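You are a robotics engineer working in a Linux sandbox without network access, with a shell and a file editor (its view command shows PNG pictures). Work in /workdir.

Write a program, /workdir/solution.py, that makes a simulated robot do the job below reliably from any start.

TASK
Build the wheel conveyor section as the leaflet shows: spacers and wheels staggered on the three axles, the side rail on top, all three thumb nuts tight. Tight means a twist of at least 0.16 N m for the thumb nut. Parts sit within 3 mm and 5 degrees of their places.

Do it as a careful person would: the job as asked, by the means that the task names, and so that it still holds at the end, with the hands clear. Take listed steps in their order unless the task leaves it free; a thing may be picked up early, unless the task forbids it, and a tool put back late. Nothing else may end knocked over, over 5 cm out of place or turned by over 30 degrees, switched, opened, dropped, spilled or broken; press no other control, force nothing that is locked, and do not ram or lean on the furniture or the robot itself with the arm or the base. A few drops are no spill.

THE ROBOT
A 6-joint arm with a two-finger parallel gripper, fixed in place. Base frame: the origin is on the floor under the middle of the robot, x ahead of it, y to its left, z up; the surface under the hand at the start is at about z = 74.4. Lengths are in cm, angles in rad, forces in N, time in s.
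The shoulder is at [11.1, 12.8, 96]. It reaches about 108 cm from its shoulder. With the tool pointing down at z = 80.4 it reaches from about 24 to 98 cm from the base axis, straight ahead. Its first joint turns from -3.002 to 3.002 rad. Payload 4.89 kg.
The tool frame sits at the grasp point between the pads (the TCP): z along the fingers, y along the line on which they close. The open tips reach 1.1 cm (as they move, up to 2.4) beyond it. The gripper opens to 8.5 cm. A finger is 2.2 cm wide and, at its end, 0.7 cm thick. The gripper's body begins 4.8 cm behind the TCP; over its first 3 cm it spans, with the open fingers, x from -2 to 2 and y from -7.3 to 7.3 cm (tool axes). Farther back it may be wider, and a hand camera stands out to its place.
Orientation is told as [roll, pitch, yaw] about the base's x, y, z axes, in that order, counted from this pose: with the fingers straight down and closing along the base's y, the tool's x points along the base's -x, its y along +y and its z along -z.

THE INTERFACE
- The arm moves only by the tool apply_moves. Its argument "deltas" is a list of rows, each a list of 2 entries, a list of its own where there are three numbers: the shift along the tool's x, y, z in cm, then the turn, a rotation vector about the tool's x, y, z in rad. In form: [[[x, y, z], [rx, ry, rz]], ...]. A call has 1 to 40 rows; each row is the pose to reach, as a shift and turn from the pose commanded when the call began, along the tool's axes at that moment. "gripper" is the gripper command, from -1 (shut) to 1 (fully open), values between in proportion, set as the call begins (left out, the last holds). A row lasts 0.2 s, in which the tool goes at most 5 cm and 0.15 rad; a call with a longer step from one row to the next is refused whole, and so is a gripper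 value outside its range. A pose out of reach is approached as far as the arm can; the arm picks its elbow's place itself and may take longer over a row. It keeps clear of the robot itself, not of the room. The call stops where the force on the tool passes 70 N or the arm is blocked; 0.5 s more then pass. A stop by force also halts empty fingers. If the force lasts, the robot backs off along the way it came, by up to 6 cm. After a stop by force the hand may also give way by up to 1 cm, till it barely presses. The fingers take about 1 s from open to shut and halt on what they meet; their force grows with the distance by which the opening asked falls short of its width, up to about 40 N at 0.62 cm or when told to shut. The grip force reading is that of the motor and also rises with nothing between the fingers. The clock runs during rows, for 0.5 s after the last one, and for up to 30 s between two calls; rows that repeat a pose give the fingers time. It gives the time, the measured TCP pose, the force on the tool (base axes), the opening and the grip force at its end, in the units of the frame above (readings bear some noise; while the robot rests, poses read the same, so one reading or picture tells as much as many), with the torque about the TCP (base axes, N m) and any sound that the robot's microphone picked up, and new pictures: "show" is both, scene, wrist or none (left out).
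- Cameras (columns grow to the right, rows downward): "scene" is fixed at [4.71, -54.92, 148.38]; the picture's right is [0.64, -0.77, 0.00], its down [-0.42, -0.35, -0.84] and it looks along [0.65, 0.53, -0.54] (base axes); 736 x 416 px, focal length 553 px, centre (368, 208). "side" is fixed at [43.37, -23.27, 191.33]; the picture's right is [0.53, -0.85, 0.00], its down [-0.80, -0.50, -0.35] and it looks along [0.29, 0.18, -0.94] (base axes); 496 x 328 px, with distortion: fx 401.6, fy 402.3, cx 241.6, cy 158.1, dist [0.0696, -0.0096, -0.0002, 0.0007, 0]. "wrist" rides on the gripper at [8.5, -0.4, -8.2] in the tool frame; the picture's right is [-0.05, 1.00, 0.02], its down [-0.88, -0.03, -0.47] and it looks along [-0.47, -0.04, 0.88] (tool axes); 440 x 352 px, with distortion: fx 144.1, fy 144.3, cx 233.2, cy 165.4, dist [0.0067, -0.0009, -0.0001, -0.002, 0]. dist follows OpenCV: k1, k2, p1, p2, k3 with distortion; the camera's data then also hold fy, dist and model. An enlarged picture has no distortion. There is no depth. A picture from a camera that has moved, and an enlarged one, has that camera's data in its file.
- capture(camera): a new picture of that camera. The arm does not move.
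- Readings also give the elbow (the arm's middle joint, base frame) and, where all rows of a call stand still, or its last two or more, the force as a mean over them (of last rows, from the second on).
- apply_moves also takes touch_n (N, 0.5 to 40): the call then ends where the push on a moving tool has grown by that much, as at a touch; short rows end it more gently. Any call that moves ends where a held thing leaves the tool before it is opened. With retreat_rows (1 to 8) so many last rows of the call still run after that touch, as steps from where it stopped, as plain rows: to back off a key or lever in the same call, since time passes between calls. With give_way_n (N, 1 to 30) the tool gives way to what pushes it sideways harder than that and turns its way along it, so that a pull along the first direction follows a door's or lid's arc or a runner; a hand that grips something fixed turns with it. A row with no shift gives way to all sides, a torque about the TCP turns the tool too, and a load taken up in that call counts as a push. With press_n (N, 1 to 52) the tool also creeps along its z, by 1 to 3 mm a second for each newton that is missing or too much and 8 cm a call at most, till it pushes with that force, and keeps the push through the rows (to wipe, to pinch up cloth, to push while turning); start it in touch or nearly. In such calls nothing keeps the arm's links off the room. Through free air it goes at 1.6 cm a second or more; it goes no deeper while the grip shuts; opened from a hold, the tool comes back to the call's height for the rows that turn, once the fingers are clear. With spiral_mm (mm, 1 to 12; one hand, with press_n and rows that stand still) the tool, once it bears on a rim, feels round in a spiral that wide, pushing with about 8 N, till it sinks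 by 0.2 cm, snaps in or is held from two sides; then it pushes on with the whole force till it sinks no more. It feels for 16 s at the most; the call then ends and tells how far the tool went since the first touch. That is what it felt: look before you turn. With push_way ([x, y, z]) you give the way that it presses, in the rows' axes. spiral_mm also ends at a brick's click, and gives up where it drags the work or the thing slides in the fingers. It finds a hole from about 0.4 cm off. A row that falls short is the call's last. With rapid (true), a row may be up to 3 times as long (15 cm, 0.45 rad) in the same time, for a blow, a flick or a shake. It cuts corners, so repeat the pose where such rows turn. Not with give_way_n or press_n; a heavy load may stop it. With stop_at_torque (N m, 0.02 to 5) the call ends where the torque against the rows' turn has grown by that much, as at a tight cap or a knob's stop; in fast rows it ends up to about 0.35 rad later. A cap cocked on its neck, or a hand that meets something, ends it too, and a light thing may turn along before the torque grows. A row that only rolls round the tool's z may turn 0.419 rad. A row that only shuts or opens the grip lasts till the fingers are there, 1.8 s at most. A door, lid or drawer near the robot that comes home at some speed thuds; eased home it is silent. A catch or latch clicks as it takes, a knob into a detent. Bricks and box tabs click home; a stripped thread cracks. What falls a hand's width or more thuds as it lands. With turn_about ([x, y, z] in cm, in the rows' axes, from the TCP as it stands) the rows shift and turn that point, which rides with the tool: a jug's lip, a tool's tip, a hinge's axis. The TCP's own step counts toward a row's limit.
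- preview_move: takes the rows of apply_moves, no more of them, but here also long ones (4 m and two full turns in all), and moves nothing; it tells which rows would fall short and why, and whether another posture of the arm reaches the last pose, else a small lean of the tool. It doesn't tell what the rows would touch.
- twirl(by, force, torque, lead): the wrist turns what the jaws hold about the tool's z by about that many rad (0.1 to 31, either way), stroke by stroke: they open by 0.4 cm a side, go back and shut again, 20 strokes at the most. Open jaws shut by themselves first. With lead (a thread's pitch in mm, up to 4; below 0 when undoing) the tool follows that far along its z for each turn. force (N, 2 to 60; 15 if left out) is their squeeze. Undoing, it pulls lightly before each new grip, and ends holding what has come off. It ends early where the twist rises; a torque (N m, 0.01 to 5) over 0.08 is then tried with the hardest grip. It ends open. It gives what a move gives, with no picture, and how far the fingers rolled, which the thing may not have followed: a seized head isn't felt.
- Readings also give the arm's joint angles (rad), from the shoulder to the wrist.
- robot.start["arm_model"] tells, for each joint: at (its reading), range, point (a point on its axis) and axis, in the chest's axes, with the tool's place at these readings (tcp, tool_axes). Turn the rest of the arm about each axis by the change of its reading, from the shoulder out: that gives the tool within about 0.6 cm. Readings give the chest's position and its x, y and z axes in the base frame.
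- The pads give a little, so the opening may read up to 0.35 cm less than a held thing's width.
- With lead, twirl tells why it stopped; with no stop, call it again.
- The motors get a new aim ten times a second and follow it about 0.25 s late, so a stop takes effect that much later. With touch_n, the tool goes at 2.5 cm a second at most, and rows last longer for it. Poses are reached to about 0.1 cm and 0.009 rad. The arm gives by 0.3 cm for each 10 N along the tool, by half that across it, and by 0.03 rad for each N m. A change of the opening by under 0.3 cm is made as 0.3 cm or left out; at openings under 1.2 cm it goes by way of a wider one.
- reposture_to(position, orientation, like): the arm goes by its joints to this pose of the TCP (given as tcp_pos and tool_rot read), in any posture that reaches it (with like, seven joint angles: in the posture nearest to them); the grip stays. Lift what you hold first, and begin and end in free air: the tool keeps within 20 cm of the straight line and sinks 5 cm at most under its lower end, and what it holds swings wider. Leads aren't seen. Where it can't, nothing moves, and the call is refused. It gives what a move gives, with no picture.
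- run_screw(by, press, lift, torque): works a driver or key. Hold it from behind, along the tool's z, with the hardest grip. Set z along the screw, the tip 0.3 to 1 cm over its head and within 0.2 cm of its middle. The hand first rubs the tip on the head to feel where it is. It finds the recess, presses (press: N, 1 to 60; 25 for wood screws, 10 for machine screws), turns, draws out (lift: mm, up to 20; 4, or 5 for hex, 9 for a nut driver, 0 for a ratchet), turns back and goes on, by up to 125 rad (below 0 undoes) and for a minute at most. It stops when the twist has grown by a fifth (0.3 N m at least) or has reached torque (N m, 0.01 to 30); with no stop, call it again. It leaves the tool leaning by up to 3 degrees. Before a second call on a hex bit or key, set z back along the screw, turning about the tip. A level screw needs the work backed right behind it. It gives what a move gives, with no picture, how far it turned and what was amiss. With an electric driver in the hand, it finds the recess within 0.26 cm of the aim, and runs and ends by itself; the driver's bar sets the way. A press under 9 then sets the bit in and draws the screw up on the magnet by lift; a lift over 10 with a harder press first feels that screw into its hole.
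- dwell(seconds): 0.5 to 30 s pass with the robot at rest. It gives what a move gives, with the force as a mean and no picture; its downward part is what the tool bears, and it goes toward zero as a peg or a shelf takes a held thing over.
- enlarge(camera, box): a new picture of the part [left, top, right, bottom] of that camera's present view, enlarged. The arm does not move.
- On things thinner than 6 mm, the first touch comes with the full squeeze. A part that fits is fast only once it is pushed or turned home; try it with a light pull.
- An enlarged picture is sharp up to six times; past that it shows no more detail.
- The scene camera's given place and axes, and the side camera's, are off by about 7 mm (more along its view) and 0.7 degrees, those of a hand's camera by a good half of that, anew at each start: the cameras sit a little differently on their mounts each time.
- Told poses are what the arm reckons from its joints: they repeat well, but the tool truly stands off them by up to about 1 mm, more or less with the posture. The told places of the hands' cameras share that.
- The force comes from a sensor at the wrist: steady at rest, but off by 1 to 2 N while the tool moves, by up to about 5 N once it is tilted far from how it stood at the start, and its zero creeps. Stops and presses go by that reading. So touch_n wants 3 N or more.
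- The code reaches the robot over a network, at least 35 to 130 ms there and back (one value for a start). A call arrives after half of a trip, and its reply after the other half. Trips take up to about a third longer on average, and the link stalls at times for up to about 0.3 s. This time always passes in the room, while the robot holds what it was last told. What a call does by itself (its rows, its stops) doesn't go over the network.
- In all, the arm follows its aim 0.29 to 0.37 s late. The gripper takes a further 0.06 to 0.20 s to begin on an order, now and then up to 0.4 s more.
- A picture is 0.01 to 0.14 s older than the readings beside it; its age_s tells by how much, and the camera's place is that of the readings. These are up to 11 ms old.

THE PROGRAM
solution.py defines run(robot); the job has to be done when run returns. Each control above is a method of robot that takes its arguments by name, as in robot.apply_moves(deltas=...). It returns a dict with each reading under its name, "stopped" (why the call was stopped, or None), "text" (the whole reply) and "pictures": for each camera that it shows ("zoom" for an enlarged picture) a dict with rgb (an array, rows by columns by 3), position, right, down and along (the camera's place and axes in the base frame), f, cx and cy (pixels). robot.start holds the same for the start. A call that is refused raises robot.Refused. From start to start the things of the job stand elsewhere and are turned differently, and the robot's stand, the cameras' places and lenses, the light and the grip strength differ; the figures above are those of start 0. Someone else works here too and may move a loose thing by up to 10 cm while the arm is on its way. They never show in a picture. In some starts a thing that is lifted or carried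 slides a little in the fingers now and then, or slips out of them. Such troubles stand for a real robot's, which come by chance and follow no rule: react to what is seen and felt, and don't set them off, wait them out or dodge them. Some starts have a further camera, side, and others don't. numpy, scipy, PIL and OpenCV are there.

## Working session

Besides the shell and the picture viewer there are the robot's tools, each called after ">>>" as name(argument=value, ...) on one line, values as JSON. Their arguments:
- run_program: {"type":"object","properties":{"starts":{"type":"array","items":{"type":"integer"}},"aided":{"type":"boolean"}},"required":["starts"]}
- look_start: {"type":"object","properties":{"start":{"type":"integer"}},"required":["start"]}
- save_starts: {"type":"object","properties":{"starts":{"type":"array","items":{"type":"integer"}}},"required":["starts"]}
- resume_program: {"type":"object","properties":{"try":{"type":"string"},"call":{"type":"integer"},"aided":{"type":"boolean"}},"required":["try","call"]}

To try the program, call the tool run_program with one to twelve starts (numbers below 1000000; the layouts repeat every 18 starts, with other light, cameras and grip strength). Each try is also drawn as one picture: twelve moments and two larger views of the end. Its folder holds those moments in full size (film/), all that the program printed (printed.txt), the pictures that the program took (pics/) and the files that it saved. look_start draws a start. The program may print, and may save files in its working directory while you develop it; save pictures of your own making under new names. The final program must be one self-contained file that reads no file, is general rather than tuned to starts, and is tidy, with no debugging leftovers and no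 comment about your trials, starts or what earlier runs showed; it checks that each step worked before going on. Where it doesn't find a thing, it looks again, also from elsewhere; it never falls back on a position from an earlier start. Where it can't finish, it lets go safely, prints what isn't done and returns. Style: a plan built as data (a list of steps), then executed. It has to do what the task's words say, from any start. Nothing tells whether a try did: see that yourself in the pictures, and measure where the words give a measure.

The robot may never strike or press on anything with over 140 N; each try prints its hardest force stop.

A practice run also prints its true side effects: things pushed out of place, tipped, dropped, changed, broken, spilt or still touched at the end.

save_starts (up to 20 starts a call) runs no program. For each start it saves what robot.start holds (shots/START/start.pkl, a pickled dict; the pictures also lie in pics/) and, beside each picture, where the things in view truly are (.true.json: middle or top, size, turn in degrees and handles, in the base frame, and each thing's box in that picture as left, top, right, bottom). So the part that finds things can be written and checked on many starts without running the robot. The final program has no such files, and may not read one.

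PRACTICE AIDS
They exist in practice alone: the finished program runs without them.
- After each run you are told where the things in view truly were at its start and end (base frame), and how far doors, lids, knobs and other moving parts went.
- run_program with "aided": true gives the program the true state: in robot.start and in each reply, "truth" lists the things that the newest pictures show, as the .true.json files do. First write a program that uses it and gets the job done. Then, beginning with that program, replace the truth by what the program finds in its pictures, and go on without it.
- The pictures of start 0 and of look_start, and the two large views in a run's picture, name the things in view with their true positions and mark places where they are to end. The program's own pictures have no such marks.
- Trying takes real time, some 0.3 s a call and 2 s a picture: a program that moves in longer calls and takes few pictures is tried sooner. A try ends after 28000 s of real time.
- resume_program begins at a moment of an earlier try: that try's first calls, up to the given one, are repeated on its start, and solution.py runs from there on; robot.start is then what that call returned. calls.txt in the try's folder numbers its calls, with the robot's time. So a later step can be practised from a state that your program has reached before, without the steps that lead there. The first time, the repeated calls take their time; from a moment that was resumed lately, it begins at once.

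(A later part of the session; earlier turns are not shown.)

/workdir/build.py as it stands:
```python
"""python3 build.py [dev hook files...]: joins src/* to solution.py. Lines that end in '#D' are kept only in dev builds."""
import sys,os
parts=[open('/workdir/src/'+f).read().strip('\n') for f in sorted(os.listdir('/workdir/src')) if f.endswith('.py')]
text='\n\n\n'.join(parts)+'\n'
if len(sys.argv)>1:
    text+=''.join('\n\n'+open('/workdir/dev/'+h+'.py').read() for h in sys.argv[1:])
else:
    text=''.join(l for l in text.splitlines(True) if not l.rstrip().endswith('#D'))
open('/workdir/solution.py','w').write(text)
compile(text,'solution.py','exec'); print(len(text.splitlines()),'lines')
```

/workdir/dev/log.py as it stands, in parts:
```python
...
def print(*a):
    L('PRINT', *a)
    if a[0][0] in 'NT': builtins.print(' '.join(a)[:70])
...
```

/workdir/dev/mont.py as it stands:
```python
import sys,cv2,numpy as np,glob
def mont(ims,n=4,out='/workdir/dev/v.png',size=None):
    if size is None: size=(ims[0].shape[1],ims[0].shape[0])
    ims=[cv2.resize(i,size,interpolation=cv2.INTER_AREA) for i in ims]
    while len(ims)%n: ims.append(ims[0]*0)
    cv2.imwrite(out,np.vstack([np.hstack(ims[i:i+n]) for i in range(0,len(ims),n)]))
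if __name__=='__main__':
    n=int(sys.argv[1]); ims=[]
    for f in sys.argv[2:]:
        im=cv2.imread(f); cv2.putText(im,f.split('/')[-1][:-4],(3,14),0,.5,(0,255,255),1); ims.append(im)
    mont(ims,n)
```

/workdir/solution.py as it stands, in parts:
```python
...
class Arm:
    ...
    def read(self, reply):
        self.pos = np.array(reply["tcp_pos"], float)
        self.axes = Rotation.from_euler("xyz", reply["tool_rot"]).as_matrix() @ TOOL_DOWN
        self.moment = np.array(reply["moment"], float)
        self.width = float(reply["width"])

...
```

```bash
cd /workdir && python3 build.py && md5sum solution.py; cut -c1-330 runs/027_start129/log.txt | sed -n 1,42p
```

```text
1817 lines
b4760a60f9310f85a96ebb1da1113862  solution.py
[1 p1 t0] STEP find the fixture
[3 p2 t5]   find_fixture (array([ 70.3 , -16.07,  74.4 ]), -0.112, {'table': array([ 0.06, -0.18], dtype=float32), 'blue': array([-0.09,  0.28], dtype=float32), 'grey': array([-0.05,  0.04], dtype=float32)})
[3 p2 t5] STEP feel the table's height
[8 p3 t18]    stop stopped in row 24: the force on the tool changed b [55.19, -16.36, 76.18] [0.6, -0.5, 0.9] 0.0
[10 p3 t23]    stop stopped in row 16: the force on the tool changed b [55.18, -16.37, 76.19] [-0.3, -0.8, 0.2] 0.0
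[12 p3 t27]   touch_table 73.82492277192976
[12 p3 t27] STEP find the leaflet
[14 p4 t30]   find_leaflet (2, [(array([ 12.87, -20.87,   0.  ]), 46.469571545632284)])
[14 p4 t30] STEP calibrate the hand camera
[92 p66 t96]    sightings 23 23
[92 p66 t96]   calibrate (array([-0.09,  0.2 ,  0.57, -1.68, -3.46, -5.32]), 0.9431102680625686)
[92 p66 t96] STEP measure the axles
[94 p67 t102]   find_fixture (array([ 70.74, -16.75,  73.82]), -0.108, {'table': array([ 0.06, -0.18], dtype=float32), 'blue': array([-0.09,  0.28], dtype=float32), 'grey': array([-0.05,  0.04], dtype=float32)})
[94 p67 t102]   measure_axles ([(array([ 70.06, -23.87,  90.89]), 0.93), (array([ 70.83, -16.74,  90.9 ]), 0.9), (array([71.6 , -9.62, 90.91]), 0.89)], 0.9428591997894141, [18.1, 18.1, 18.12])
[94 p67 t102] STEP find the parts
[107 p78 t106]   look_around ({'long spacer': 1, 'wheel': 2, 'thumb nut': 1}, 16, [<thumb nut [ 75.47 -19.88  74.72] ax[0. 0. 1.] s0.943 q0.60>])
[118 p87 t115]   look_around ({'wheel': 1, 'thumb nut': 1}, 18, [<thumb nut [ 75.47 -19.88  74.72] ax[0. 0. 1.] s0.943 q0.60>])
[129 p96 t126]   look_around ({'thumb nut': 1}, 19, [<thumb nut [ 75.47 -19.88  74.72] ax[0. 0. 1.] s0.943 q0.60>])
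[140 p105 t136]   look_around ({'thumb nut': 1}, 19, [<thumb nut [ 75.47 -19.88  74.72] ax[0. 0. 1.] s0.943 q0.60>])
[152 p114 t150]   look_around ({'thumb nut': 1}, 19, [<thumb nut [ 75.47 -19.88  74.72] ax[0. 0. 1.] s0.943 q0.60>])
[163 p123 t160]   look_around ({'thumb nut': 1}, 19, [<thumb nut [ 75.47 -19.88  74.72] ax[0. 0. 1.] s0.943 q0.60>])
[175 p132 t175]   look_around ({'thumb nut': 1}, 19, [<thumb nut [ 75.47 -19.88  74.72] ax[0. 0. 1.] s0.943 q0.60>])
[186 p141 t185]   look_around ({'thumb nut': 1}, 19, [<thumb nut [ 75.47 -19.88  74.72] ax[0. 0. 1.] s0.943 q0.60>])
[197 p150 t194]   look_around ({'thumb nut': 1}, 19, [<thumb nut [ 75.47 -19.88  74.72] ax[0. 0. 1.] s0.943 q0.60>])
[208 p159 t205]   look_around ({'thumb nut': 1}, 19, [<thumb nut [ 75.47 -19.88  74.72] ax[0. 0. 1.] s0.943 q0.60>])
[219 p168 t217]   look_around ({'thumb nut': 1}, 19, [<thumb nut [ 75.47 -19.88  74.72] ax[0. 0. 1.] s0.943 q0.60>])
[230 p177 t230]   look_around ({'thumb nut': 1}, 19, [<thumb nut [ 75.47 -19.88  74.72] ax[0. 0. 1.] s0.943 q0.60>])
[241 p186 t241]   look_around ({'thumb nut': 1}, 19, [<thumb nut [ 75.47 -19.88  74.72] ax[0. 0. 1.] s0.943 q0.60>])
[250 p190 t263]    search_near thumb nut [ 75.45 -20.08  76.02]
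[259 p194 t284]    study [ 75.45 -20.08  76.02] <thumb nut [ 75.45 -19.87  74.77] ax[ 0.06 -0.01  1.  ] s0.943 q0.97>
[259 p194 t284] STEP put a short spacer on the right axle (layer 1)
[259 p194 t284]   choose (<short spacer [ 63.2  -22.64  74.48] ax[0. 0. 1.] s0.943 q1.00>, 'yaw -0.00 tilt 0.16', 3.3)
[262 p195 t295]   refit <short spacer [ 63.24 -22.66  74.48] ax[0. 0. 1.] s0.943 q0.97>
[264 p196 t299]   refit <short spacer [ 63.18 -22.65  74.48] ax[0. 0. 1.] s0.943 q0.97>
[266 p196 t301]    closed 1.58 1.6971465596209454 [0. 0. 1.]
[267 p196 t303]   take (<short spacer [0.45 0.   2.15] ax[-0.16  0.   -0.99] s0.957 q0.00>, 1.58)
[269 p197 t306]    grip q 0.96 0.96 [-0.   -0.02 -0.05] [-0.05 -0.02  0.02]
[269 p197 t306]   check_grip (<short spacer [ 0.45 -0.02  2.1 ] ax[-0.16 -0.   -0.99] s0.957 q0.00>, 1.58, 'yaw -0.00 tilt 0.16')
[271 p197 t310]    stop stopped in row 11: the force on the tool changed b [70.22, -23.83, 92.1] [-0.6, 0.5, 0.4] 1.58
[273 p197 t313]    stop stopped in row 6: the force on the tool changed by [70.31, -23.85, 92.37] [-0.2, 0.4, 0.1] 1.58
[274 p197 t315]    stop stopped in row 5: the force on the tool changed by [70.2, -23.84, 92.4] [0.5, 0.4, 0.4] 1.58
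[274 p197 t315]    play [ 0.11  0.   -0.03] 0.02539298329336284 [0.5 0.4 0.4]
```

```bash
cd /workdir && md5sum solution.py && wc -l solution.py && python3 -c "import ast;ast.parse(open('solution.py').read());print('ok')" && grep -nE "open\(|pickle|truth|imwrite|\.save|start [0-9]" solution.py | head
```

```text
b4760a60f9310f85a96ebb1da1113862  solution.py
1817 solution.py
ok
```

>>> run_program(starts=[123,124,125,126,127,128,130,131,132,133,134,135])

```text
start 123: the program ran to its end; ended at 1386 s after 583 calls; force stops 0; side effects: none; picture: runs/028_start123/film.png
truly, at the start (base frame, cm): short spacer middle [68.2, 44.8, 74.5], turned 64.0 degrees; skate wheel middle [55.6, 59.8, 74.6], turned -36.0 degrees; long spacer middle [16.3, 53.1, 75.8], turned -98.0 degrees; skate wheel middle [32.2, 23.2, 74.6], turned 20.0 degrees; long spacer middle [35.6, 40.2, 75.8], turned 69.0 degrees; long spacer middle [72.6, 29.6, 75.8], turned 171.0 degrees; skate wheel middle [11.1, 62.3, 74.6], turned 171.0 degrees; long spacer middle [65.1, 52.1, 75.8], turned 29.0 degrees; skate wheel middle [43.0, 68.9, 74.6], turned -101.0 degrees; short spacer middle [31.4, 35.5, 74.5], turned 1.0 degrees; short spacer middle [44.3, 58.7, 74.5], turned 80.0 degrees; skate wheel middle [31.4, 73.5, 74.6], turned -95.0 degrees; long spacer middle [59.9, 37.7, 75.8], turned 40.0 degrees; skate wheel middle [-2.3, 86.8, 74.6], turned -70.0 degrees; long spacer middle [48.8, 7.7, 75.8], turned -110.0 degrees; side rail middle [18.6, 90.5, 74.4], turned 95.0 degrees
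truly, at the end (base frame, cm): short spacer middle [37.0, 57.1, 88.9], turned 73.0 degrees; skate wheel middle [30.9, 62.2, 79.2], turned -34.0 degrees; long spacer middle [43.1, 51.9, 82.1], turned -129.0 degrees; skate wheel middle [37.0, 57.1, 87.4], turned 19.0 degrees; long spacer middle [36.9, 57.0, 78.9], turned 65.0 degrees; long spacer middle [43.1, 52.0, 87.7], turned 161.0 degrees; skate wheel middle [43.1, 51.9, 84.9], turned 172.0 degrees; long spacer middle [30.9, 62.1, 82.0], turned 25.0 degrees; skate wheel middle [37.0, 57.0, 81.7], turned -80.0 degrees; short spacer middle [30.9, 62.2, 77.7], turned -8.0 degrees; short spacer middle [43.0, 51.9, 77.7], turned 90.0 degrees; skate wheel middle [43.1, 52.0, 79.2], turned -90.0 degrees; long spacer middle [37.0, 57.0, 84.6], turned 55.0 degrees; skate wheel middle [30.9, 62.2, 84.9], turned -70.0 degrees; long spacer middle [30.9, 62.2, 87.7], turned -107.0 degrees; side rail middle [37.0, 57.0, 90.3], turned 140.0 degrees
put a short spacer on the middle axle (layer 5): the fingers didn't close on the short spacer
The conveyor section is built and its thumb nuts are tight.

start 124: the program ran to its end; ended at 1459 s after 571 calls; force stops 0; side effects: none; picture: runs/028_start124/film.png
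truly, at the start (base frame, cm): short spacer middle [96.4, -5.9, 74.5], turned 8.0 degrees; skate wheel middle [45.5, 50.3, 74.6], turned 163.0 degrees; long spacer middle [86.2, 14.4, 75.7], turned 19.0 degrees; skate wheel middle [90.9, 11.8, 74.6], turned -76.0 degrees; long spacer middle [88.9, -11.5, 75.7], turned -147.0 degrees; long spacer middle [73.5, -8.1, 75.7], turned -20.0 degrees; skate wheel middle [22.5, 23.4, 74.6], turned -165.0 degrees; long spacer middle [82.7, -4.3, 75.7], turned 45.0 degrees; skate wheel middle [70.1, 32.2, 74.6], turned 48.0 degrees; short spacer middle [98.9, -10.1, 74.5], turned -121.0 degrees; short spacer middle [48.4, 10.1, 74.5], turned 139.0 degrees; skate wheel middle [96.4, -17.8, 74.6], turned 35.0 degrees; long spacer middle [68.0, 4.2, 75.7], turned 70.0 degrees; skate wheel middle [32.0, 40.4, 74.6], turned -26.0 degrees; long spacer middle [95.9, 15.2, 75.7], turned -90.0 degrees; side rail middle [53.4, 42.3, 74.4], turned -140.0 degrees
truly, at the end (base frame, cm): short spacer middle [63.5, 24.7, 77.5], turned -45.0 degrees; skate wheel middle [63.4, 24.7, 79.1], turned 161.0 degrees; long spacer middle [69.2, 19.4, 78.8], turned -49.0 degrees; skate wheel middle [69.2, 19.5, 81.5], turned -77.0 degrees; long spacer middle [63.5, 24.6, 87.4], turned -153.0 degrees; long spacer middle [75.1, 14.3, 87.4], turned -19.0 degrees; skate wheel middle [63.5, 24.6, 84.6], turned -165.0 degrees; long spacer middle [69.3, 19.5, 84.3], turned 44.0 degrees; skate wheel middle [75.1, 14.2, 79.1], turned 77.0 degrees; short spacer middle [69.2, 19.4, 88.6], turned -73.0 degrees; short spacer middle [75.1, 14.2, 77.5], turned 136.0 degrees; skate wheel middle [69.3, 19.4, 87.1], turned 64.0 degrees; long spacer middle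 [75.1, 14.2, 81.8], turned 73.0 degrees; skate wheel middle [75.0, 14.2, 84.6], turned -28.0 degrees; long spacer middle [63.5, 24.7, 81.8], turned -91.0 degrees; side rail middle [69.3, 19.4, 89.9], turned -42.0 degrees
The conveyor section is built and its thumb nuts are tight.

start 125: the program ran to its end; ended at 1331 s after 547 calls; force stops 0; side effects: none; picture: runs/028_start125/film.png
truly, at the start (base frame, cm): short spacer middle [16.0, 61.5, 73.7], turned -144.0 degrees; skate wheel middle [53.2, 62.6, 73.8], turned 13.0 degrees; long spacer middle [43.4, 73.7, 74.9], turned -65.0 degrees; skate wheel middle [29.6, 59.1, 73.8], turned -91.0 degrees; long spacer middle [32.6, 74.2, 74.9], turned -73.0 degrees; long spacer middle [41.7, 59.6, 74.9], turned 105.0 degrees; skate wheel middle [-26.2, 85.8, 73.8], turned -180.0 degrees; long spacer middle [52.2, 53.7, 74.9], turned -53.0 degrees; skate wheel middle [57.8, 43.6, 73.8], turned 79.0 degrees; short spacer middle [-7.7, 93.8, 73.7], turned 127.0 degrees; short spacer middle [-23.2, 60.6, 73.7], turned 92.0 degrees; skate wheel middle [38.9, 69.4, 73.8], turned 95.0 degrees; long spacer middle [46.9, 65.9, 74.9], turned -172.0 degrees; skate wheel middle [-6.5, 64.6, 73.8], turned 23.0 degrees; long spacer middle [66.7, 76.6, 74.9], turned -168.0 degrees; side rail middle [-13.4, 76.0, 73.6], turned 9.0 degrees
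truly, at the end (base frame, cm): short spacer middle [21.4, 70.7, 76.6], turned -144.0 degrees; skate wheel middle [21.4, 70.7, 83.2], turned 13.0 degrees; long spacer middle [21.4, 70.7, 80.6], turned -72.0 degrees; skate wheel middle [14.1, 70.8, 80.3], turned -92.0 degrees; long spacer middle [14.1, 70.9, 77.7], turned -60.0 degrees; long spacer middle [14.0, 70.8, 82.9], turned 112.0 degrees; skate wheel middle [14.1, 70.9, 85.5], turned -179.0 degrees; long spacer middle [21.3, 70.7, 85.8], turned -54.0 degrees; skate wheel middle [6.8, 71.0, 83.2], turned 78.0 degrees; short spacer middle [6.8, 71.0, 76.6], turned 154.0 degrees; short spacer middle [14.1, 70.8, 86.9], turned 93.0 degrees; skate wheel middle [6.8, 71.0, 78.0], turned 154.0 degrees; long spacer middle [6.8, 71.0, 80.6], turned -168.0 degrees; skate wheel middle [21.4, 70.6, 78.0], turned 21.0 degrees; long spacer middle [6.8, 71.0, 85.8], turned -164.0 degrees; side rail middle [14.1, 70.9, 88.2], turned 179.0 degrees
The conveyor section is built and its thumb nuts are tight.

start 126: the program ran to its end; ended at 1324 s after 567 calls; force stops 0; side effects: none; picture: runs/028_start126/film.png
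truly, at the start (base frame, cm): short spacer middle [47.8, -8.2, 75.1], turned -64.0 degrees; skate wheel middle [72.4, -14.2, 75.2], turned 131.0 degrees; long spacer middle [80.2, -14.1, 76.3], turned 65.0 degrees; skate wheel middle [66.6, -5.1, 75.2], turned -138.0 degrees; long spacer middle [86.8, -16.0, 76.3], turned 146.0 degrees; long spacer middle [73.2, -22.9, 76.3], turned 98.0 degrees; skate wheel middle [76.9, 34.8, 75.2], turned -94.0 degrees; long spacer middle [85.4, 11.9, 76.3], turned -8.0 degrees; skate wheel middle [86.6, -34.4, 75.2], turned -83.0 degrees; short spacer middle [84.6, -27.0, 75.1], turned -67.0 degrees; short spacer middle [69.3, 32.7, 75.1], turned -163.0 degrees; skate wheel middle [73.1, 26.0, 75.2], turned -108.0 degrees; long spacer middle [72.2, -27.1, 76.3], turned 175.0 degrees; skate wheel middle [86.7, -1.2, 75.2], turned 71.0 degrees; long spacer middle [57.0, -11.1, 76.3], turned 59.0 degrees; side rail middle [91.0, 32.2, 75.0], turned 74.0 degrees
truly, at the end (base frame, cm): short spacer middle [79.5, 6.0, 88.5], turned -67.0 degrees; skate wheel middle [79.5, 5.9, 81.8], turned 87.0 degrees; long spacer middle [79.0, -1.4, 82.1], turned 131.0 degrees; skate wheel middle [80.0, 13.4, 79.5], turned -140.0 degrees; long spacer middle [79.4, 6.0, 84.4], turned 152.0 degrees; long spacer middle [80.1, 13.5, 82.1], turned 29.0 degrees; skate wheel middle [79.5, 5.9, 87.1], turned -93.0 degrees; long spacer middle [79.5, 6.0, 79.2], turned -33.0 degrees; skate wheel middle [80.0, 13.4, 84.7], turned -81.0 degrees; short spacer middle [80.0, 13.4, 78.0], turned -83.0 degrees; short spacer middle [79.0, -1.4, 78.0], turned -140.0 degrees; skate wheel middle [78.9, -1.4, 84.7], turned -110.0 degrees; long spacer middle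 [80.0, 13.4, 87.4], turned 175.0 degrees; skate wheel middle [79.0, -1.4, 79.5], turned -118.0 degrees; long spacer middle [78.9, -1.4, 87.4], turned 62.0 degrees; side rail middle [79.4, 6.0, 89.8], turned 86.0 degrees
put a short spacer on the right axle (layer 1): the short spacer doesn't lie as it seemed to
put a short spacer on the left axle (layer 1): the short spacer doesn't lie as it seemed to
put a wheel on the left axle (layer 2): the fingers didn't close on the wheel
The conveyor section is built and its thumb nuts are tight.

start 127: the program ran to its end; ended at 1487 s after 600 calls; force stops 0; side effects: none; picture: runs/028_start127/film.png
truly, at the start (base frame, cm): short spacer middle [72.3, -38.9, 74.1], turned -64.0 degrees; skate wheel middle [55.9, 3.3, 74.2], turned -108.0 degrees; long spacer middle [66.9, -28.8, 75.4], turned -147.0 degrees; skate wheel middle [55.7, 12.8, 74.2], turned 168.0 degrees; long spacer middle [74.7, 8.0, 75.4], turned 168.0 degrees; long spacer middle [41.4, -4.8, 75.4], turned 22.0 degrees; skate wheel middle [60.7, -41.0, 74.2], turned -128.0 degrees; long spacer middle [66.7, -23.1, 75.4], turned 85.0 degrees; skate wheel middle [77.5, -3.5, 74.2], turned 172.0 degrees; short spacer middle [63.6, -36.5, 74.1], turned 47.0 degrees; short spacer middle [79.1, -41.0, 74.1], turned 31.0 degrees; skate wheel middle [53.9, 40.1, 74.2], turned 67.0 degrees; long spacer middle [50.8, -43.2, 75.4], turned -100.0 degrees; skate wheel middle [79.2, 26.3, 74.2], turned -121.0 degrees; long spacer middle [51.7, -9.0, 75.4], turned -110.0 degrees; side rail middle [82.2, 42.1, 74.0], turned 46.0 degrees
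truly, at the end (base frame, cm): short spacer middle [66.6, 13.2, 77.3], turned -66.0 degrees; skate wheel middle [66.5, 13.2, 78.8], turned -107.0 degrees; long spacer middle [66.6, 13.1, 81.7], turned -142.0 degrees; skate wheel middle [67.5, 5.2, 81.4], turned 170.0 degrees; long spacer middle [67.5, 5.2, 78.5], turned -20.0 degrees; long spacer middle [68.4, -2.9, 87.4], turned 24.0 degrees; skate wheel middle [66.6, 13.2, 84.5], turned -127.0 degrees; long spacer middle [68.4, -2.8, 81.7], turned 30.0 degrees; skate wheel middle [68.5, -2.8, 78.8], turned 158.0 degrees; short spacer middle [68.5, -2.8, 77.3], turned -11.0 degrees; short spacer middle [67.4, 5.2, 88.6], turned -16.0 degrees; skate wheel middle [67.5, 5.2, 87.0], turned 67.0 degrees; long spacer middle [66.6, 13.1, 87.4], turned -98.0 degrees; skate wheel middle [68.4, -2.8, 84.5], turned -161.0 degrees; long spacer middle [67.5, 5.2, 84.2], turned -104.0 degrees; side rail middle [67.4, 5.2, 90.0], turned 97.0 degrees
put a short spacer on the left axle (layer 1): the short spacer doesn't lie as it seemed to
put a wheel on the right axle (layer 4): stopped in row 5: the held thing left the tool
put a wheel on the left axle (layer 4): a pose was out of reach
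The conveyor section is built and its thumb nuts are tight.

start 128: the program ran to its end; ended at 1479 s after 617 calls; force stops 0; side effects: none; picture: runs/028_start128/film.png
truly, at the start (base frame, cm): short spacer middle [3.2, 69.9, 75.0], turned -90.0 degrees; skate wheel middle [50.0, 64.1, 75.1], turned -129.0 degrees; long spacer middle [64.4, 51.1, 76.2], turned -149.0 degrees; skate wheel middle [79.3, 25.8, 75.1], turned 146.0 degrees; long spacer middle [35.9, 44.0, 76.2], turned 172.0 degrees; long spacer middle [66.9, 24.7, 76.2], turned -92.0 degrees; skate wheel middle [70.9, 48.8, 75.1], turned 87.0 degrees; long spacer middle [59.0, 59.0, 76.2], turned -36.0 degrees; skate wheel middle [0.7, 78.7, 75.1], turned 39.0 degrees; short spacer middle [64.4, 54.6, 75.0], turned 155.0 degrees; short spacer middle [53.1, 69.2, 75.0], turned -26.0 degrees; skate wheel middle [22.6, 68.0, 75.1], turned 46.0 degrees; long spacer middle [53.2, 35.5, 76.2], turned 151.0 degrees; skate wheel middle [41.5, 82.3, 75.1], turned -129.0 degrees; long spacer middle [58.8, 51.7, 76.2], turned -170.0 degrees; side rail middle [23.3, 82.5, 74.9], turned 162.0 degrees
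truly, at the end (base frame, cm): short spacer middle [47.6, 52.2, 88.8], turned -91.0 degrees; skate wheel middle [53.6, 47.3, 79.5], turned -174.0 degrees; long spacer middle [47.6, 52.1, 84.6], turned -159.0 degrees; skate wheel middle [47.5, 52.1, 87.3], turned 147.0 degrees; long spacer middle [53.6, 47.3, 87.6], turned 168.0 degrees; long spacer middle [41.6, 56.9, 87.6], turned -93.0 degrees; skate wheel middle [47.6, 52.1, 81.9], turned 117.0 degrees; long spacer middle [41.6, 56.9, 82.2], turned -57.0 degrees; skate wheel middle [41.6, 56.9, 84.9], turned 37.0 degrees; short spacer middle [53.6, 47.3, 78.0], turned 112.0 degrees; short spacer middle [41.6, 56.9, 78.0], turned -18.0 degrees; skate wheel middle [41.6, 56.9, 79.5], turned 47.0 degrees; long spacer middle [53.6, 47.3, 82.2], turned 170.0 degrees; skate wheel middle [53.5, 47.3, 84.9], turned -130.0 degrees; long spacer middle [47.6, 52.1, 79.2], turned 171.0 degrees; side rail middle [47.6, 52.1, 90.1], turned -39.0 degrees
The conveyor section is built and its thumb nuts are tight.

start 130: the program ran to its end; ended at 1387 s after 583 calls; force stops 0; side effects: none; picture: runs/028_start130/film.png
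truly, at the start (base frame, cm): short spacer middle [39.0, 6.3, 74.3], turned 48.0 degrees; skate wheel middle [39.2, -17.3, 74.4], turned -173.0 degrees; long spacer middle [48.7, -25.3, 75.5], turned 108.0 degrees; skate wheel middle [48.1, 17.3, 74.4], turned 59.0 degrees; long spacer middle [44.6, 4.4, 75.5], turned -159.0 degrees; long spacer middle [66.4, -19.8, 75.5], turned 25.0 degrees; skate wheel middle [53.5, -20.3, 74.4], turned -42.0 degrees; long spacer middle [69.3, 0.4, 75.5], turned 62.0 degrees; skate wheel middle [58.1, -24.6, 74.4], turned 74.0 degrees; short spacer middle [48.8, 29.7, 74.3], turned 163.0 degrees; short spacer middle [30.1, 10.7, 74.3], turned 37.0 degrees; skate wheel middle [60.7, -47.4, 74.4], turned -92.0 degrees; long spacer middle [49.8, 3.8, 75.5], turned -132.0 degrees; skate wheel middle [70.6, 34.5, 74.4], turned 5.0 degrees; long spacer middle [52.8, -35.7, 75.5], turned 95.0 degrees; side rail middle [62.3, 36.3, 74.2], turned -94.0 degrees
truly, at the end (base frame, cm): short spacer middle [56.1, 11.4, 77.3], turned 2.0 degrees; skate wheel middle [56.1, -3.5, 84.0], turned -171.0 degrees; long spacer middle [56.1, -3.5, 86.7], turned 113.0 degrees; skate wheel middle [56.1, -3.5, 78.7], turned 59.0 degrees; long spacer middle [56.1, -3.5, 81.4], turned -153.0 degrees; long spacer middle [56.1, 11.4, 81.4], turned 17.0 degrees; skate wheel middle [56.1, 4.0, 81.1], turned -45.0 degrees; long spacer middle [56.1, 3.9, 83.7], turned 76.0 degrees; skate wheel middle [56.1, 11.4, 78.7], turned 77.0 degrees; short spacer middle [56.1, -3.5, 77.3], turned 147.0 degrees; short spacer middle [56.1, 4.0, 87.8], turned 23.0 degrees; skate wheel middle [56.1, 11.4, 84.0], turned -92.0 degrees; long spacer middle [56.1, 4.0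, 78.4], turned -130.0 degrees; skate wheel middle [56.1, 4.0, 86.4], turned 6.0 degrees; long spacer middle [56.0, 11.4, 86.7], turned 96.0 degrees; side rail middle [56.1, 3.9, 89.1], turned -90.0 degrees
put a short spacer on the left axle (layer 1): the fingers didn't close on the short spacer
The conveyor section is built and its thumb nuts are tight.

start 131: the program ran to its end; ended at 1399 s after 626 calls; force stops 0; side effects: none; picture: runs/028_start131/film.png
truly, at the start (base frame, cm): short spacer middle [62.1, -6.0, 74.4], turned -67.0 degrees; skate wheel middle [45.7, -17.8, 74.5], turned 69.0 degrees; long spacer middle [72.6, -38.4, 75.5], turned -56.0 degrees; skate wheel middle [62.9, -1.1, 74.5], turned -26.0 degrees; long spacer middle [62.8, -52.5, 75.5], turned 172.0 degrees; long spacer middle [62.4, -48.2, 75.5], turned 175.0 degrees; skate wheel middle [59.5, -31.2, 74.5], turned -47.0 degrees; long spacer middle [75.8, -16.0, 75.5], turned -5.0 degrees; skate wheel middle [78.4, -7.6, 74.5], turned 165.0 degrees; short spacer middle [70.2, -66.4, 74.4], turned -169.0 degrees; short spacer middle [54.4, 27.2, 74.4], turned 58.0 degrees; skate wheel middle [54.1, -14.2, 74.5], turned -73.0 degrees; long spacer middle [75.3, -31.8, 75.5], turned 153.0 degrees; skate wheel middle [55.6, 17.6, 74.5], turned -36.0 degrees; long spacer middle [76.5, -24.2, 75.5], turned 125.0 degrees; side rail middle [89.0, 11.1, 74.3], turned -66.0 degrees
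truly, at the end (base frame, cm): short spacer middle [68.7, -23.8, 77.2], turned -2.0 degrees; skate wheel middle [69.5, -16.5, 86.1], turned 69.0 degrees; long spacer middle [70.4, -9.3, 81.3], turned -63.0 degrees; skate wheel middle [69.5, -16.5, 81.0], turned -22.0 degrees; long spacer middle [70.3, -9.3, 86.4], turned 172.0 degrees; long spacer middle [68.7, -23.8, 86.4], turned -115.0 degrees; skate wheel middle [70.4, -9.3, 78.7], turned -55.0 degrees; long spacer middle [69.6, -16.6, 78.4], turned 49.0 degrees; skate wheel middle [68.6, -23.8, 78.7], turned -177.0 degrees; short spacer middle [69.5, -16.5, 87.6], turned -162.0 degrees; short spacer middle [70.4, -9.3, 77.2], turned 73.0 degrees; skate wheel middle [68.7, -23.8, 83.8], turned -55.0 degrees; long spacer middle [69.5, -16.5, 83.6], turned 163.0 degrees; skate wheel middle [70.3, -9.3, 83.8], turned -36.0 degrees; long spacer middle [68.7, -23.8, 81.3], turned -58.0 degrees; side rail middle [69.6, -16.6, 88.8], turned -97.0 degrees
put a short spacer on the middle axle (layer 5): the short spacer doesn't lie as it seemed to
put a short spacer on the middle axle (layer 5): the fingers didn't close on the short spacer
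put the side rail on top: stopped in row 1: the held thing left the tool
The conveyor section is built and its thumb nuts are tight.

start 132: the program ran to its end; ended at 1392 s after 591 calls; force stops 0; side effects: none; picture: runs/028_start132/film.png
truly, at the start (base frame, cm): short spacer middle [62.8, -35.4, 75.3], turned 176.0 degrees; skate wheel middle [91.7, 7.2, 75.4], turned -67.0 degrees; long spacer middle [68.4, -10.7, 76.5], turned -155.0 degrees; skate wheel middle [90.5, -19.5, 75.4], turned 166.0 degrees; long spacer middle [87.5, -15.3, 76.5], turned 176.0 degrees; long spacer middle [87.8, -5.3, 76.5], turned 86.0 degrees; skate wheel middle [57.6, 12.7, 75.4], turned -135.0 degrees; long spacer middle [67.1, -25.2, 76.5], turned 151.0 degrees; skate wheel middle [65.0, 14.9, 75.4], turned -64.0 degrees; short spacer middle [81.4, -38.5, 75.3], turned 134.0 degrees; short spacer middle [63.0, -8.1, 75.3], turned -175.0 degrees; skate wheel middle [84.1, 11.7, 75.4], turned 87.0 degrees; long spacer middle [57.3, -29.5, 76.5], turned 161.0 degrees; skate wheel middle [87.3, 20.7, 75.4], turned 119.0 degrees; long spacer middle [90.4, -27.6, 76.5], turned -60.0 degrees; side rail middle [76.5, 36.7, 75.2], turned 12.0 degrees
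truly, at the end (base frame, cm): short spacer middle [77.0, 14.7, 78.2], turned 157.0 degrees; skate wheel middle [77.7, 0.3, 84.7], turned -71.0 degrees; long spacer middle [77.8, 0.3, 82.1], turned -154.0 degrees; skate wheel middle [76.9, 14.7, 84.7], turned 121.0 degrees; long spacer middle [77.3, 7.5, 84.4], turned -143.0 degrees; long spacer middle [77.3, 7.5, 79.3], turned 72.0 degrees; skate wheel middle [77.4, 7.5, 87.0], turned -146.0 degrees; long spacer middle [76.9, 14.7, 82.1], turned 178.0 degrees; skate wheel middle [77.0, 14.7, 79.6], turned -68.0 degrees; short spacer middle [77.4, 7.5, 88.4], turned 116.0 degrees; skate wheel middle [77.7, 0.3, 79.6], turned 84.0 degrees; long spacer middle [77.0, 14.7, 87.2], turned 161.0 degrees; skate wheel middle [77.3, 7.5, 81.9], turned 117.0 degrees; long spacer middle [77.7, 0.2, 87.2], turned -64.0 degrees; side rail middle [77.3, 7.5, 89.6], turned 93.0 degrees; thumb nut middle [77.0, 14.7, 91.2], turned 115.0 degrees
put a wheel on the middle axle (layer 4): the wheel is not on the axle
put a short spacer on the middle axle (layer 5): stopped in row 13: the held thing left the tool
put a long spacer on the left axle (layer 5): stopped in row 8: the held thing left the tool
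The conveyor section is built and its thumb nuts are tight.

start 133: the program ran to its end; ended at 1345 s after 587 calls; force stops 0; side effects: none; picture: runs/028_start133/film.png
truly, at the start (base frame, cm): short spacer middle [44.8, -28.4, 73.7], turned -152.0 degrees; skate wheel middle [42.9, 3.9, 73.8], turned -126.0 degrees; long spacer middle [68.4, -16.4, 74.8], turned -137.0 degrees; skate wheel middle [57.2, -37.1, 73.8], turned 116.0 degrees; long spacer middle [56.4, -47.7, 74.8], turned -134.0 degrees; long spacer middle [70.1, -33.8, 74.8], turned 12.0 degrees; skate wheel middle [56.3, 23.5, 73.8], turned 55.0 degrees; long spacer middle [48.5, -33.5, 74.8], turned -61.0 degrees; skate wheel middle [42.3, 20.3, 73.8], turned 59.0 degrees; short spacer middle [43.7, -48.9, 73.7], turned 31.0 degrees; short spacer middle [65.0, -20.9, 73.7], turned -18.0 degrees; skate wheel middle [66.5, -5.3, 73.8], turned 49.0 degrees; long spacer middle [69.1, -45.5, 74.8], turned 161.0 degrees; skate wheel middle [57.4, 32.8, 73.8], turned 177.0 degrees; long spacer middle [72.9, -19.2, 74.8], turned -166.0 degrees; side rail middle [66.6, 15.7, 73.6], turned -67.0 degrees
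truly, at the end (base frame, cm): short spacer middle [58.0, -1.4, 76.5], turned -67.0 degrees; skate wheel middle [58.1, -8.6, 80.2], turned -129.0 degrees; long spacer middle [58.1, -8.5, 77.7], turned -122.0 degrees; skate wheel middle [57.9, -1.3, 77.9], turned 113.0 degrees; long spacer middle [57.9, -1.3, 85.6], turned -133.0 degrees; long spacer middle [57.9, -1.3, 80.5], turned 36.0 degrees; skate wheel middle [58.2, -15.8, 83.0], turned 52.0 degrees; long spacer middle [58.1, -8.6, 82.8], turned -79.0 degrees; skate wheel middle [58.1, -8.6, 85.3], turned 59.0 degrees; short spacer middle [58.1, -8.6, 86.7], turned -45.0 degrees; short spacer middle [58.1, -15.8, 76.5], turned 8.0 degrees; skate wheel middle [58.1, -15.9, 77.9], turned -134.0 degrees; long spacer middle [58.2, -15.8, 85.6], turned 157.0 degrees; skate wheel middle [58.0, -1.3, 83.0], turned 176.0 degrees; long spacer middle [58.1, -15.8, 80.5], turned -144.0 degrees; side rail middle [58.1, -8.7, 88.0], turned 91.0 degrees
put a short spacer on the left axle (layer 1): the short spacer doesn't lie as it seemed to
put a short spacer on the left axle (layer 1): stopped in row 12: the held thing left the tool
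put a short spacer on the middle axle (layer 5): the short spacer doesn't lie as it seemed to
The conveyor section is built and its thumb nuts are tight.

start 134: the program ran to its end; ended at 1497 s after 565 calls; force stops 0; side effects: none; picture: runs/028_start134/film.png
truly, at the start (base frame, cm): short spacer middle [62.6, 67.7, 74.9], turned 160.0 degrees; skate wheel middle [5.2, 76.2, 75.0], turned -48.0 degrees; long spacer middle [46.9, 69.5, 76.2], turned 158.0 degrees; skate wheel middle [-42.0, 60.3, 75.0], turned 86.0 degrees; long spacer middle [31.4, 64.2, 76.2], turned 16.0 degrees; long spacer middle [23.2, 39.8, 76.2], turned -133.0 degrees; skate wheel middle [-19.9, 51.9, 75.0], turned 120.0 degrees; long spacer middle [47.8, 44.0, 76.2], turned 88.0 degrees; skate wheel middle [60.1, 42.8, 75.0], turned 74.0 degrees; short spacer middle [12.1, 68.5, 74.9], turned 100.0 degrees; short spacer middle [55.5, 57.0, 74.9], turned -143.0 degrees; skate wheel middle [22.7, 73.9, 75.0], turned -160.0 degrees; long spacer middle [33.2, 74.3, 76.2], turned -116.0 degrees; skate wheel middle [40.6, 67.5, 75.0], turned 180.0 degrees; long spacer middle [36.0, 59.1, 76.2], turned -98.0 degrees; side rail middle [-22.3, 69.4, 74.8], turned -6.0 degrees
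truly, at the end (base frame, cm): short spacer middle [12.4, 59.7, 89.8], turned 162.0 degrees; skate wheel middle [20.6, 60.3, 79.8], turned -45.0 degrees; long spacer middle [20.6, 60.4, 88.5], turned 162.0 degrees; skate wheel middle [4.3, 59.0, 85.6], turned 84.0 degrees; long spacer middle [12.4, 59.7, 79.5], turned 73.0 degrees; long spacer middle [4.3, 59.0, 82.7], turned -153.0 degrees; skate wheel middle [20.5, 60.3, 85.6], turned 119.0 degrees; long spacer middle [4.2, 59.0, 88.5], turned 86.0 degrees; skate wheel middle [12.4, 59.7, 88.2], turned 75.0 degrees; short spacer middle [20.6, 60.3, 78.2], turned -105.0 degrees; short spacer middle [4.2, 59.0, 78.2], turned -158.0 degrees; skate wheel middle [4.2, 59.0, 79.8], turned -163.0 degrees; long spacer middle [12.4, 59.7, 85.3], turned -103.0 degrees; skate wheel middle [12.4, 59.7, 82.4], turned -132.0 degrees; long spacer middle [20.5, 60.4, 82.7], turned -152.0 degrees; side rail middle [12.4, 59.7, 91.2], turned 5.0 degrees
put a wheel on the right axle (layer 2): the fingers didn't close on the wheel
The conveyor section is built and its thumb nuts are tight.

start 135: the program ran to its end; ended at 1390 s after 583 calls; force stops 0; side effects: none; picture: runs/028_start135/film.png
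truly, at the start (base frame, cm): short spacer middle [44.4, 44.7, 73.7], turned 35.0 degrees; skate wheel middle [34.5, 70.4, 73.8], turned -161.0 degrees; long spacer middle [75.6, 39.7, 74.9], turned -13.0 degrees; skate wheel middle [45.3, 32.8, 73.8], turned -59.0 degrees; long spacer middle [61.0, 5.5, 74.9], turned -108.0 degrees; long spacer middle [74.2, 3.8, 74.9], turned 155.0 degrees; skate wheel middle [55.2, 11.0, 73.8], turned -138.0 degrees; long spacer middle [61.8, 45.5, 74.9], turned 43.0 degrees; skate wheel middle [58.9, 50.3, 73.8], turned -168.0 degrees; short spacer middle [55.2, 33.6, 73.7], turned -30.0 degrees; short spacer middle [59.8, 30.0, 73.7], turned 148.0 degrees; skate wheel middle [84.1, 32.8, 73.8], turned -149.0 degrees; long spacer middle [81.6, 7.0, 74.9], turned -176.0 degrees; skate wheel middle [44.7, 84.0, 73.8], turned 21.0 degrees; long spacer middle [71.9, 21.6, 74.9], turned -65.0 degrees; side rail middle [42.1, 70.7, 73.6], turned -51.0 degrees
truly, at the end (base frame, cm): short spacer middle [55.6, 43.7, 87.5], turned 31.0 degrees; skate wheel middle [60.7, 38.0, 83.6], turned -158.0 degrees; long spacer middle [60.7, 37.9, 80.9], turned -20.0 degrees; skate wheel middle [55.7, 43.7, 80.6], turned -59.0 degrees; long spacer middle [50.6, 49.3, 80.9], turned -135.0 degrees; long spacer middle [60.7, 37.9, 86.3], turned 155.0 degrees; skate wheel middle [55.7, 43.6, 86.0], turned -138.0 degrees; long spacer middle [55.6, 43.6, 77.9], turned 43.0 degrees; skate wheel middle [60.8, 37.9, 78.2], turned -150.0 degrees; short spacer middle [50.6, 49.4, 76.7], turned -38.0 degrees; short spacer middle [60.7, 38.0, 76.7], turned 165.0 degrees; skate wheel middle [50.6, 49.3, 78.2], turned -156.0 degrees; long spacer middle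 [50.6, 49.4, 86.3], turned -172.0 degrees; skate wheel middle [50.5, 49.3, 83.6], turned 21.0 degrees; long spacer middle [55.6, 43.6, 83.3], turned -19.0 degrees; side rail middle [55.7, 43.6, 88.8], turned -48.0 degrees
The conveyor section is built and its thumb nuts are tight.
```

```bash
cd /workdir && md5sum solution.py && cat dev/ends.py && ls runs/028_start132 runs/028_start132/film && for s in 123 124 125 126 127 128 130 131 132 133 134 135; do echo "== $s"; cat runs/028_start$s/printed.txt; done; cd dev && python3 ends.py 028
```

```text
b4760a60f9310f85a96ebb1da1113862  solution.py
import sys,glob,cv2,numpy as np
from mont import mont
ims=[]
for d in sorted(glob.glob('/workdir/runs/%s_start*'%sys.argv[1])):
    im=cv2.imread(sorted(glob.glob(d+'/pics/*zoom.png'))[-2]); im=np.clip(im*(200/np.percentile(im,97)),0,255).astype(np.uint8)
    cv2.putText(im,d.split('start')[-1],(5,25),0,.8,(0,255,255),2); ims.append(im)
mont(ims,4,size=(385,308))
runs/028_start132:
calls.txt
film
film.png
pics
printed.txt
solution.py

runs/028_start132/film:
00_0s.png
01_38s.png
02_76s.png
03_129s.png
04_185s.png
05_264s.png
06_371s.png
07_514s.png
08_671s.png
09_861s.png
10_1162s.png
11_1392s.png
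== 123
put a short spacer on the middle axle (layer 5): the fingers didn't close on the short spacer
The conveyor section is built and its thumb nuts are tight.
== 124
The conveyor section is built and its thumb nuts are tight.
== 125
The conveyor section is built and its thumb nuts are tight.
== 126
put a short spacer on the right axle (layer 1): the short spacer doesn't lie as it seemed to
put a short spacer on the left axle (layer 1): the short spacer doesn't lie as it seemed to
put a wheel on the left axle (layer 2): the fingers didn't close on the wheel
The conveyor section is built and its thumb nuts are tight.
== 127
put a short spacer on the left axle (layer 1): the short spacer doesn't lie as it seemed to
put a wheel on the right axle (layer 4): stopped in row 5: the held thing left the tool
put a wheel on the left axle (layer 4): a pose was out of reach
The conveyor section is built and its thumb nuts are tight.
== 128
The conveyor section is built and its thumb nuts are tight.
== 130
put a short spacer on the left axle (layer 1): the fingers didn't close on the short spacer
The conveyor section is built and its thumb nuts are tight.
== 131
put a short spacer on the middle axle (layer 5): the short spacer doesn't lie as it seemed to
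put a short spacer on the middle axle (layer 5): the fingers didn't close on the short spacer
put the side rail on top: stopped in row 1: the held thing left the tool
The conveyor section is built and its thumb nuts are tight.
== 132
put a wheel on the middle axle (layer 4): the wheel is not on the axle
put a short spacer on the middle axle (layer 5): stopped in row 13: the held thing left the tool
put a long spacer on the left axle (layer 5): stopped in row 8: the held thing left the tool
The conveyor section is built and its thumb nuts are tight.
== 133
put a short spacer on the left axle (layer 1): the short spacer doesn't lie as it seemed to
put a short spacer on the left axle (layer 1): stopped in row 12: the held thing left the tool
put a short spacer on the middle axle (layer 5): the short spacer doesn't lie as it seemed to
The conveyor section is built and its thumb nuts are tight.
== 134
put a wheel on the right axle (layer 2): the fingers didn't close on the wheel
The conveyor section is built and its thumb nuts are tight.
== 135
The conveyor section is built and its thumb nuts are tight.
```

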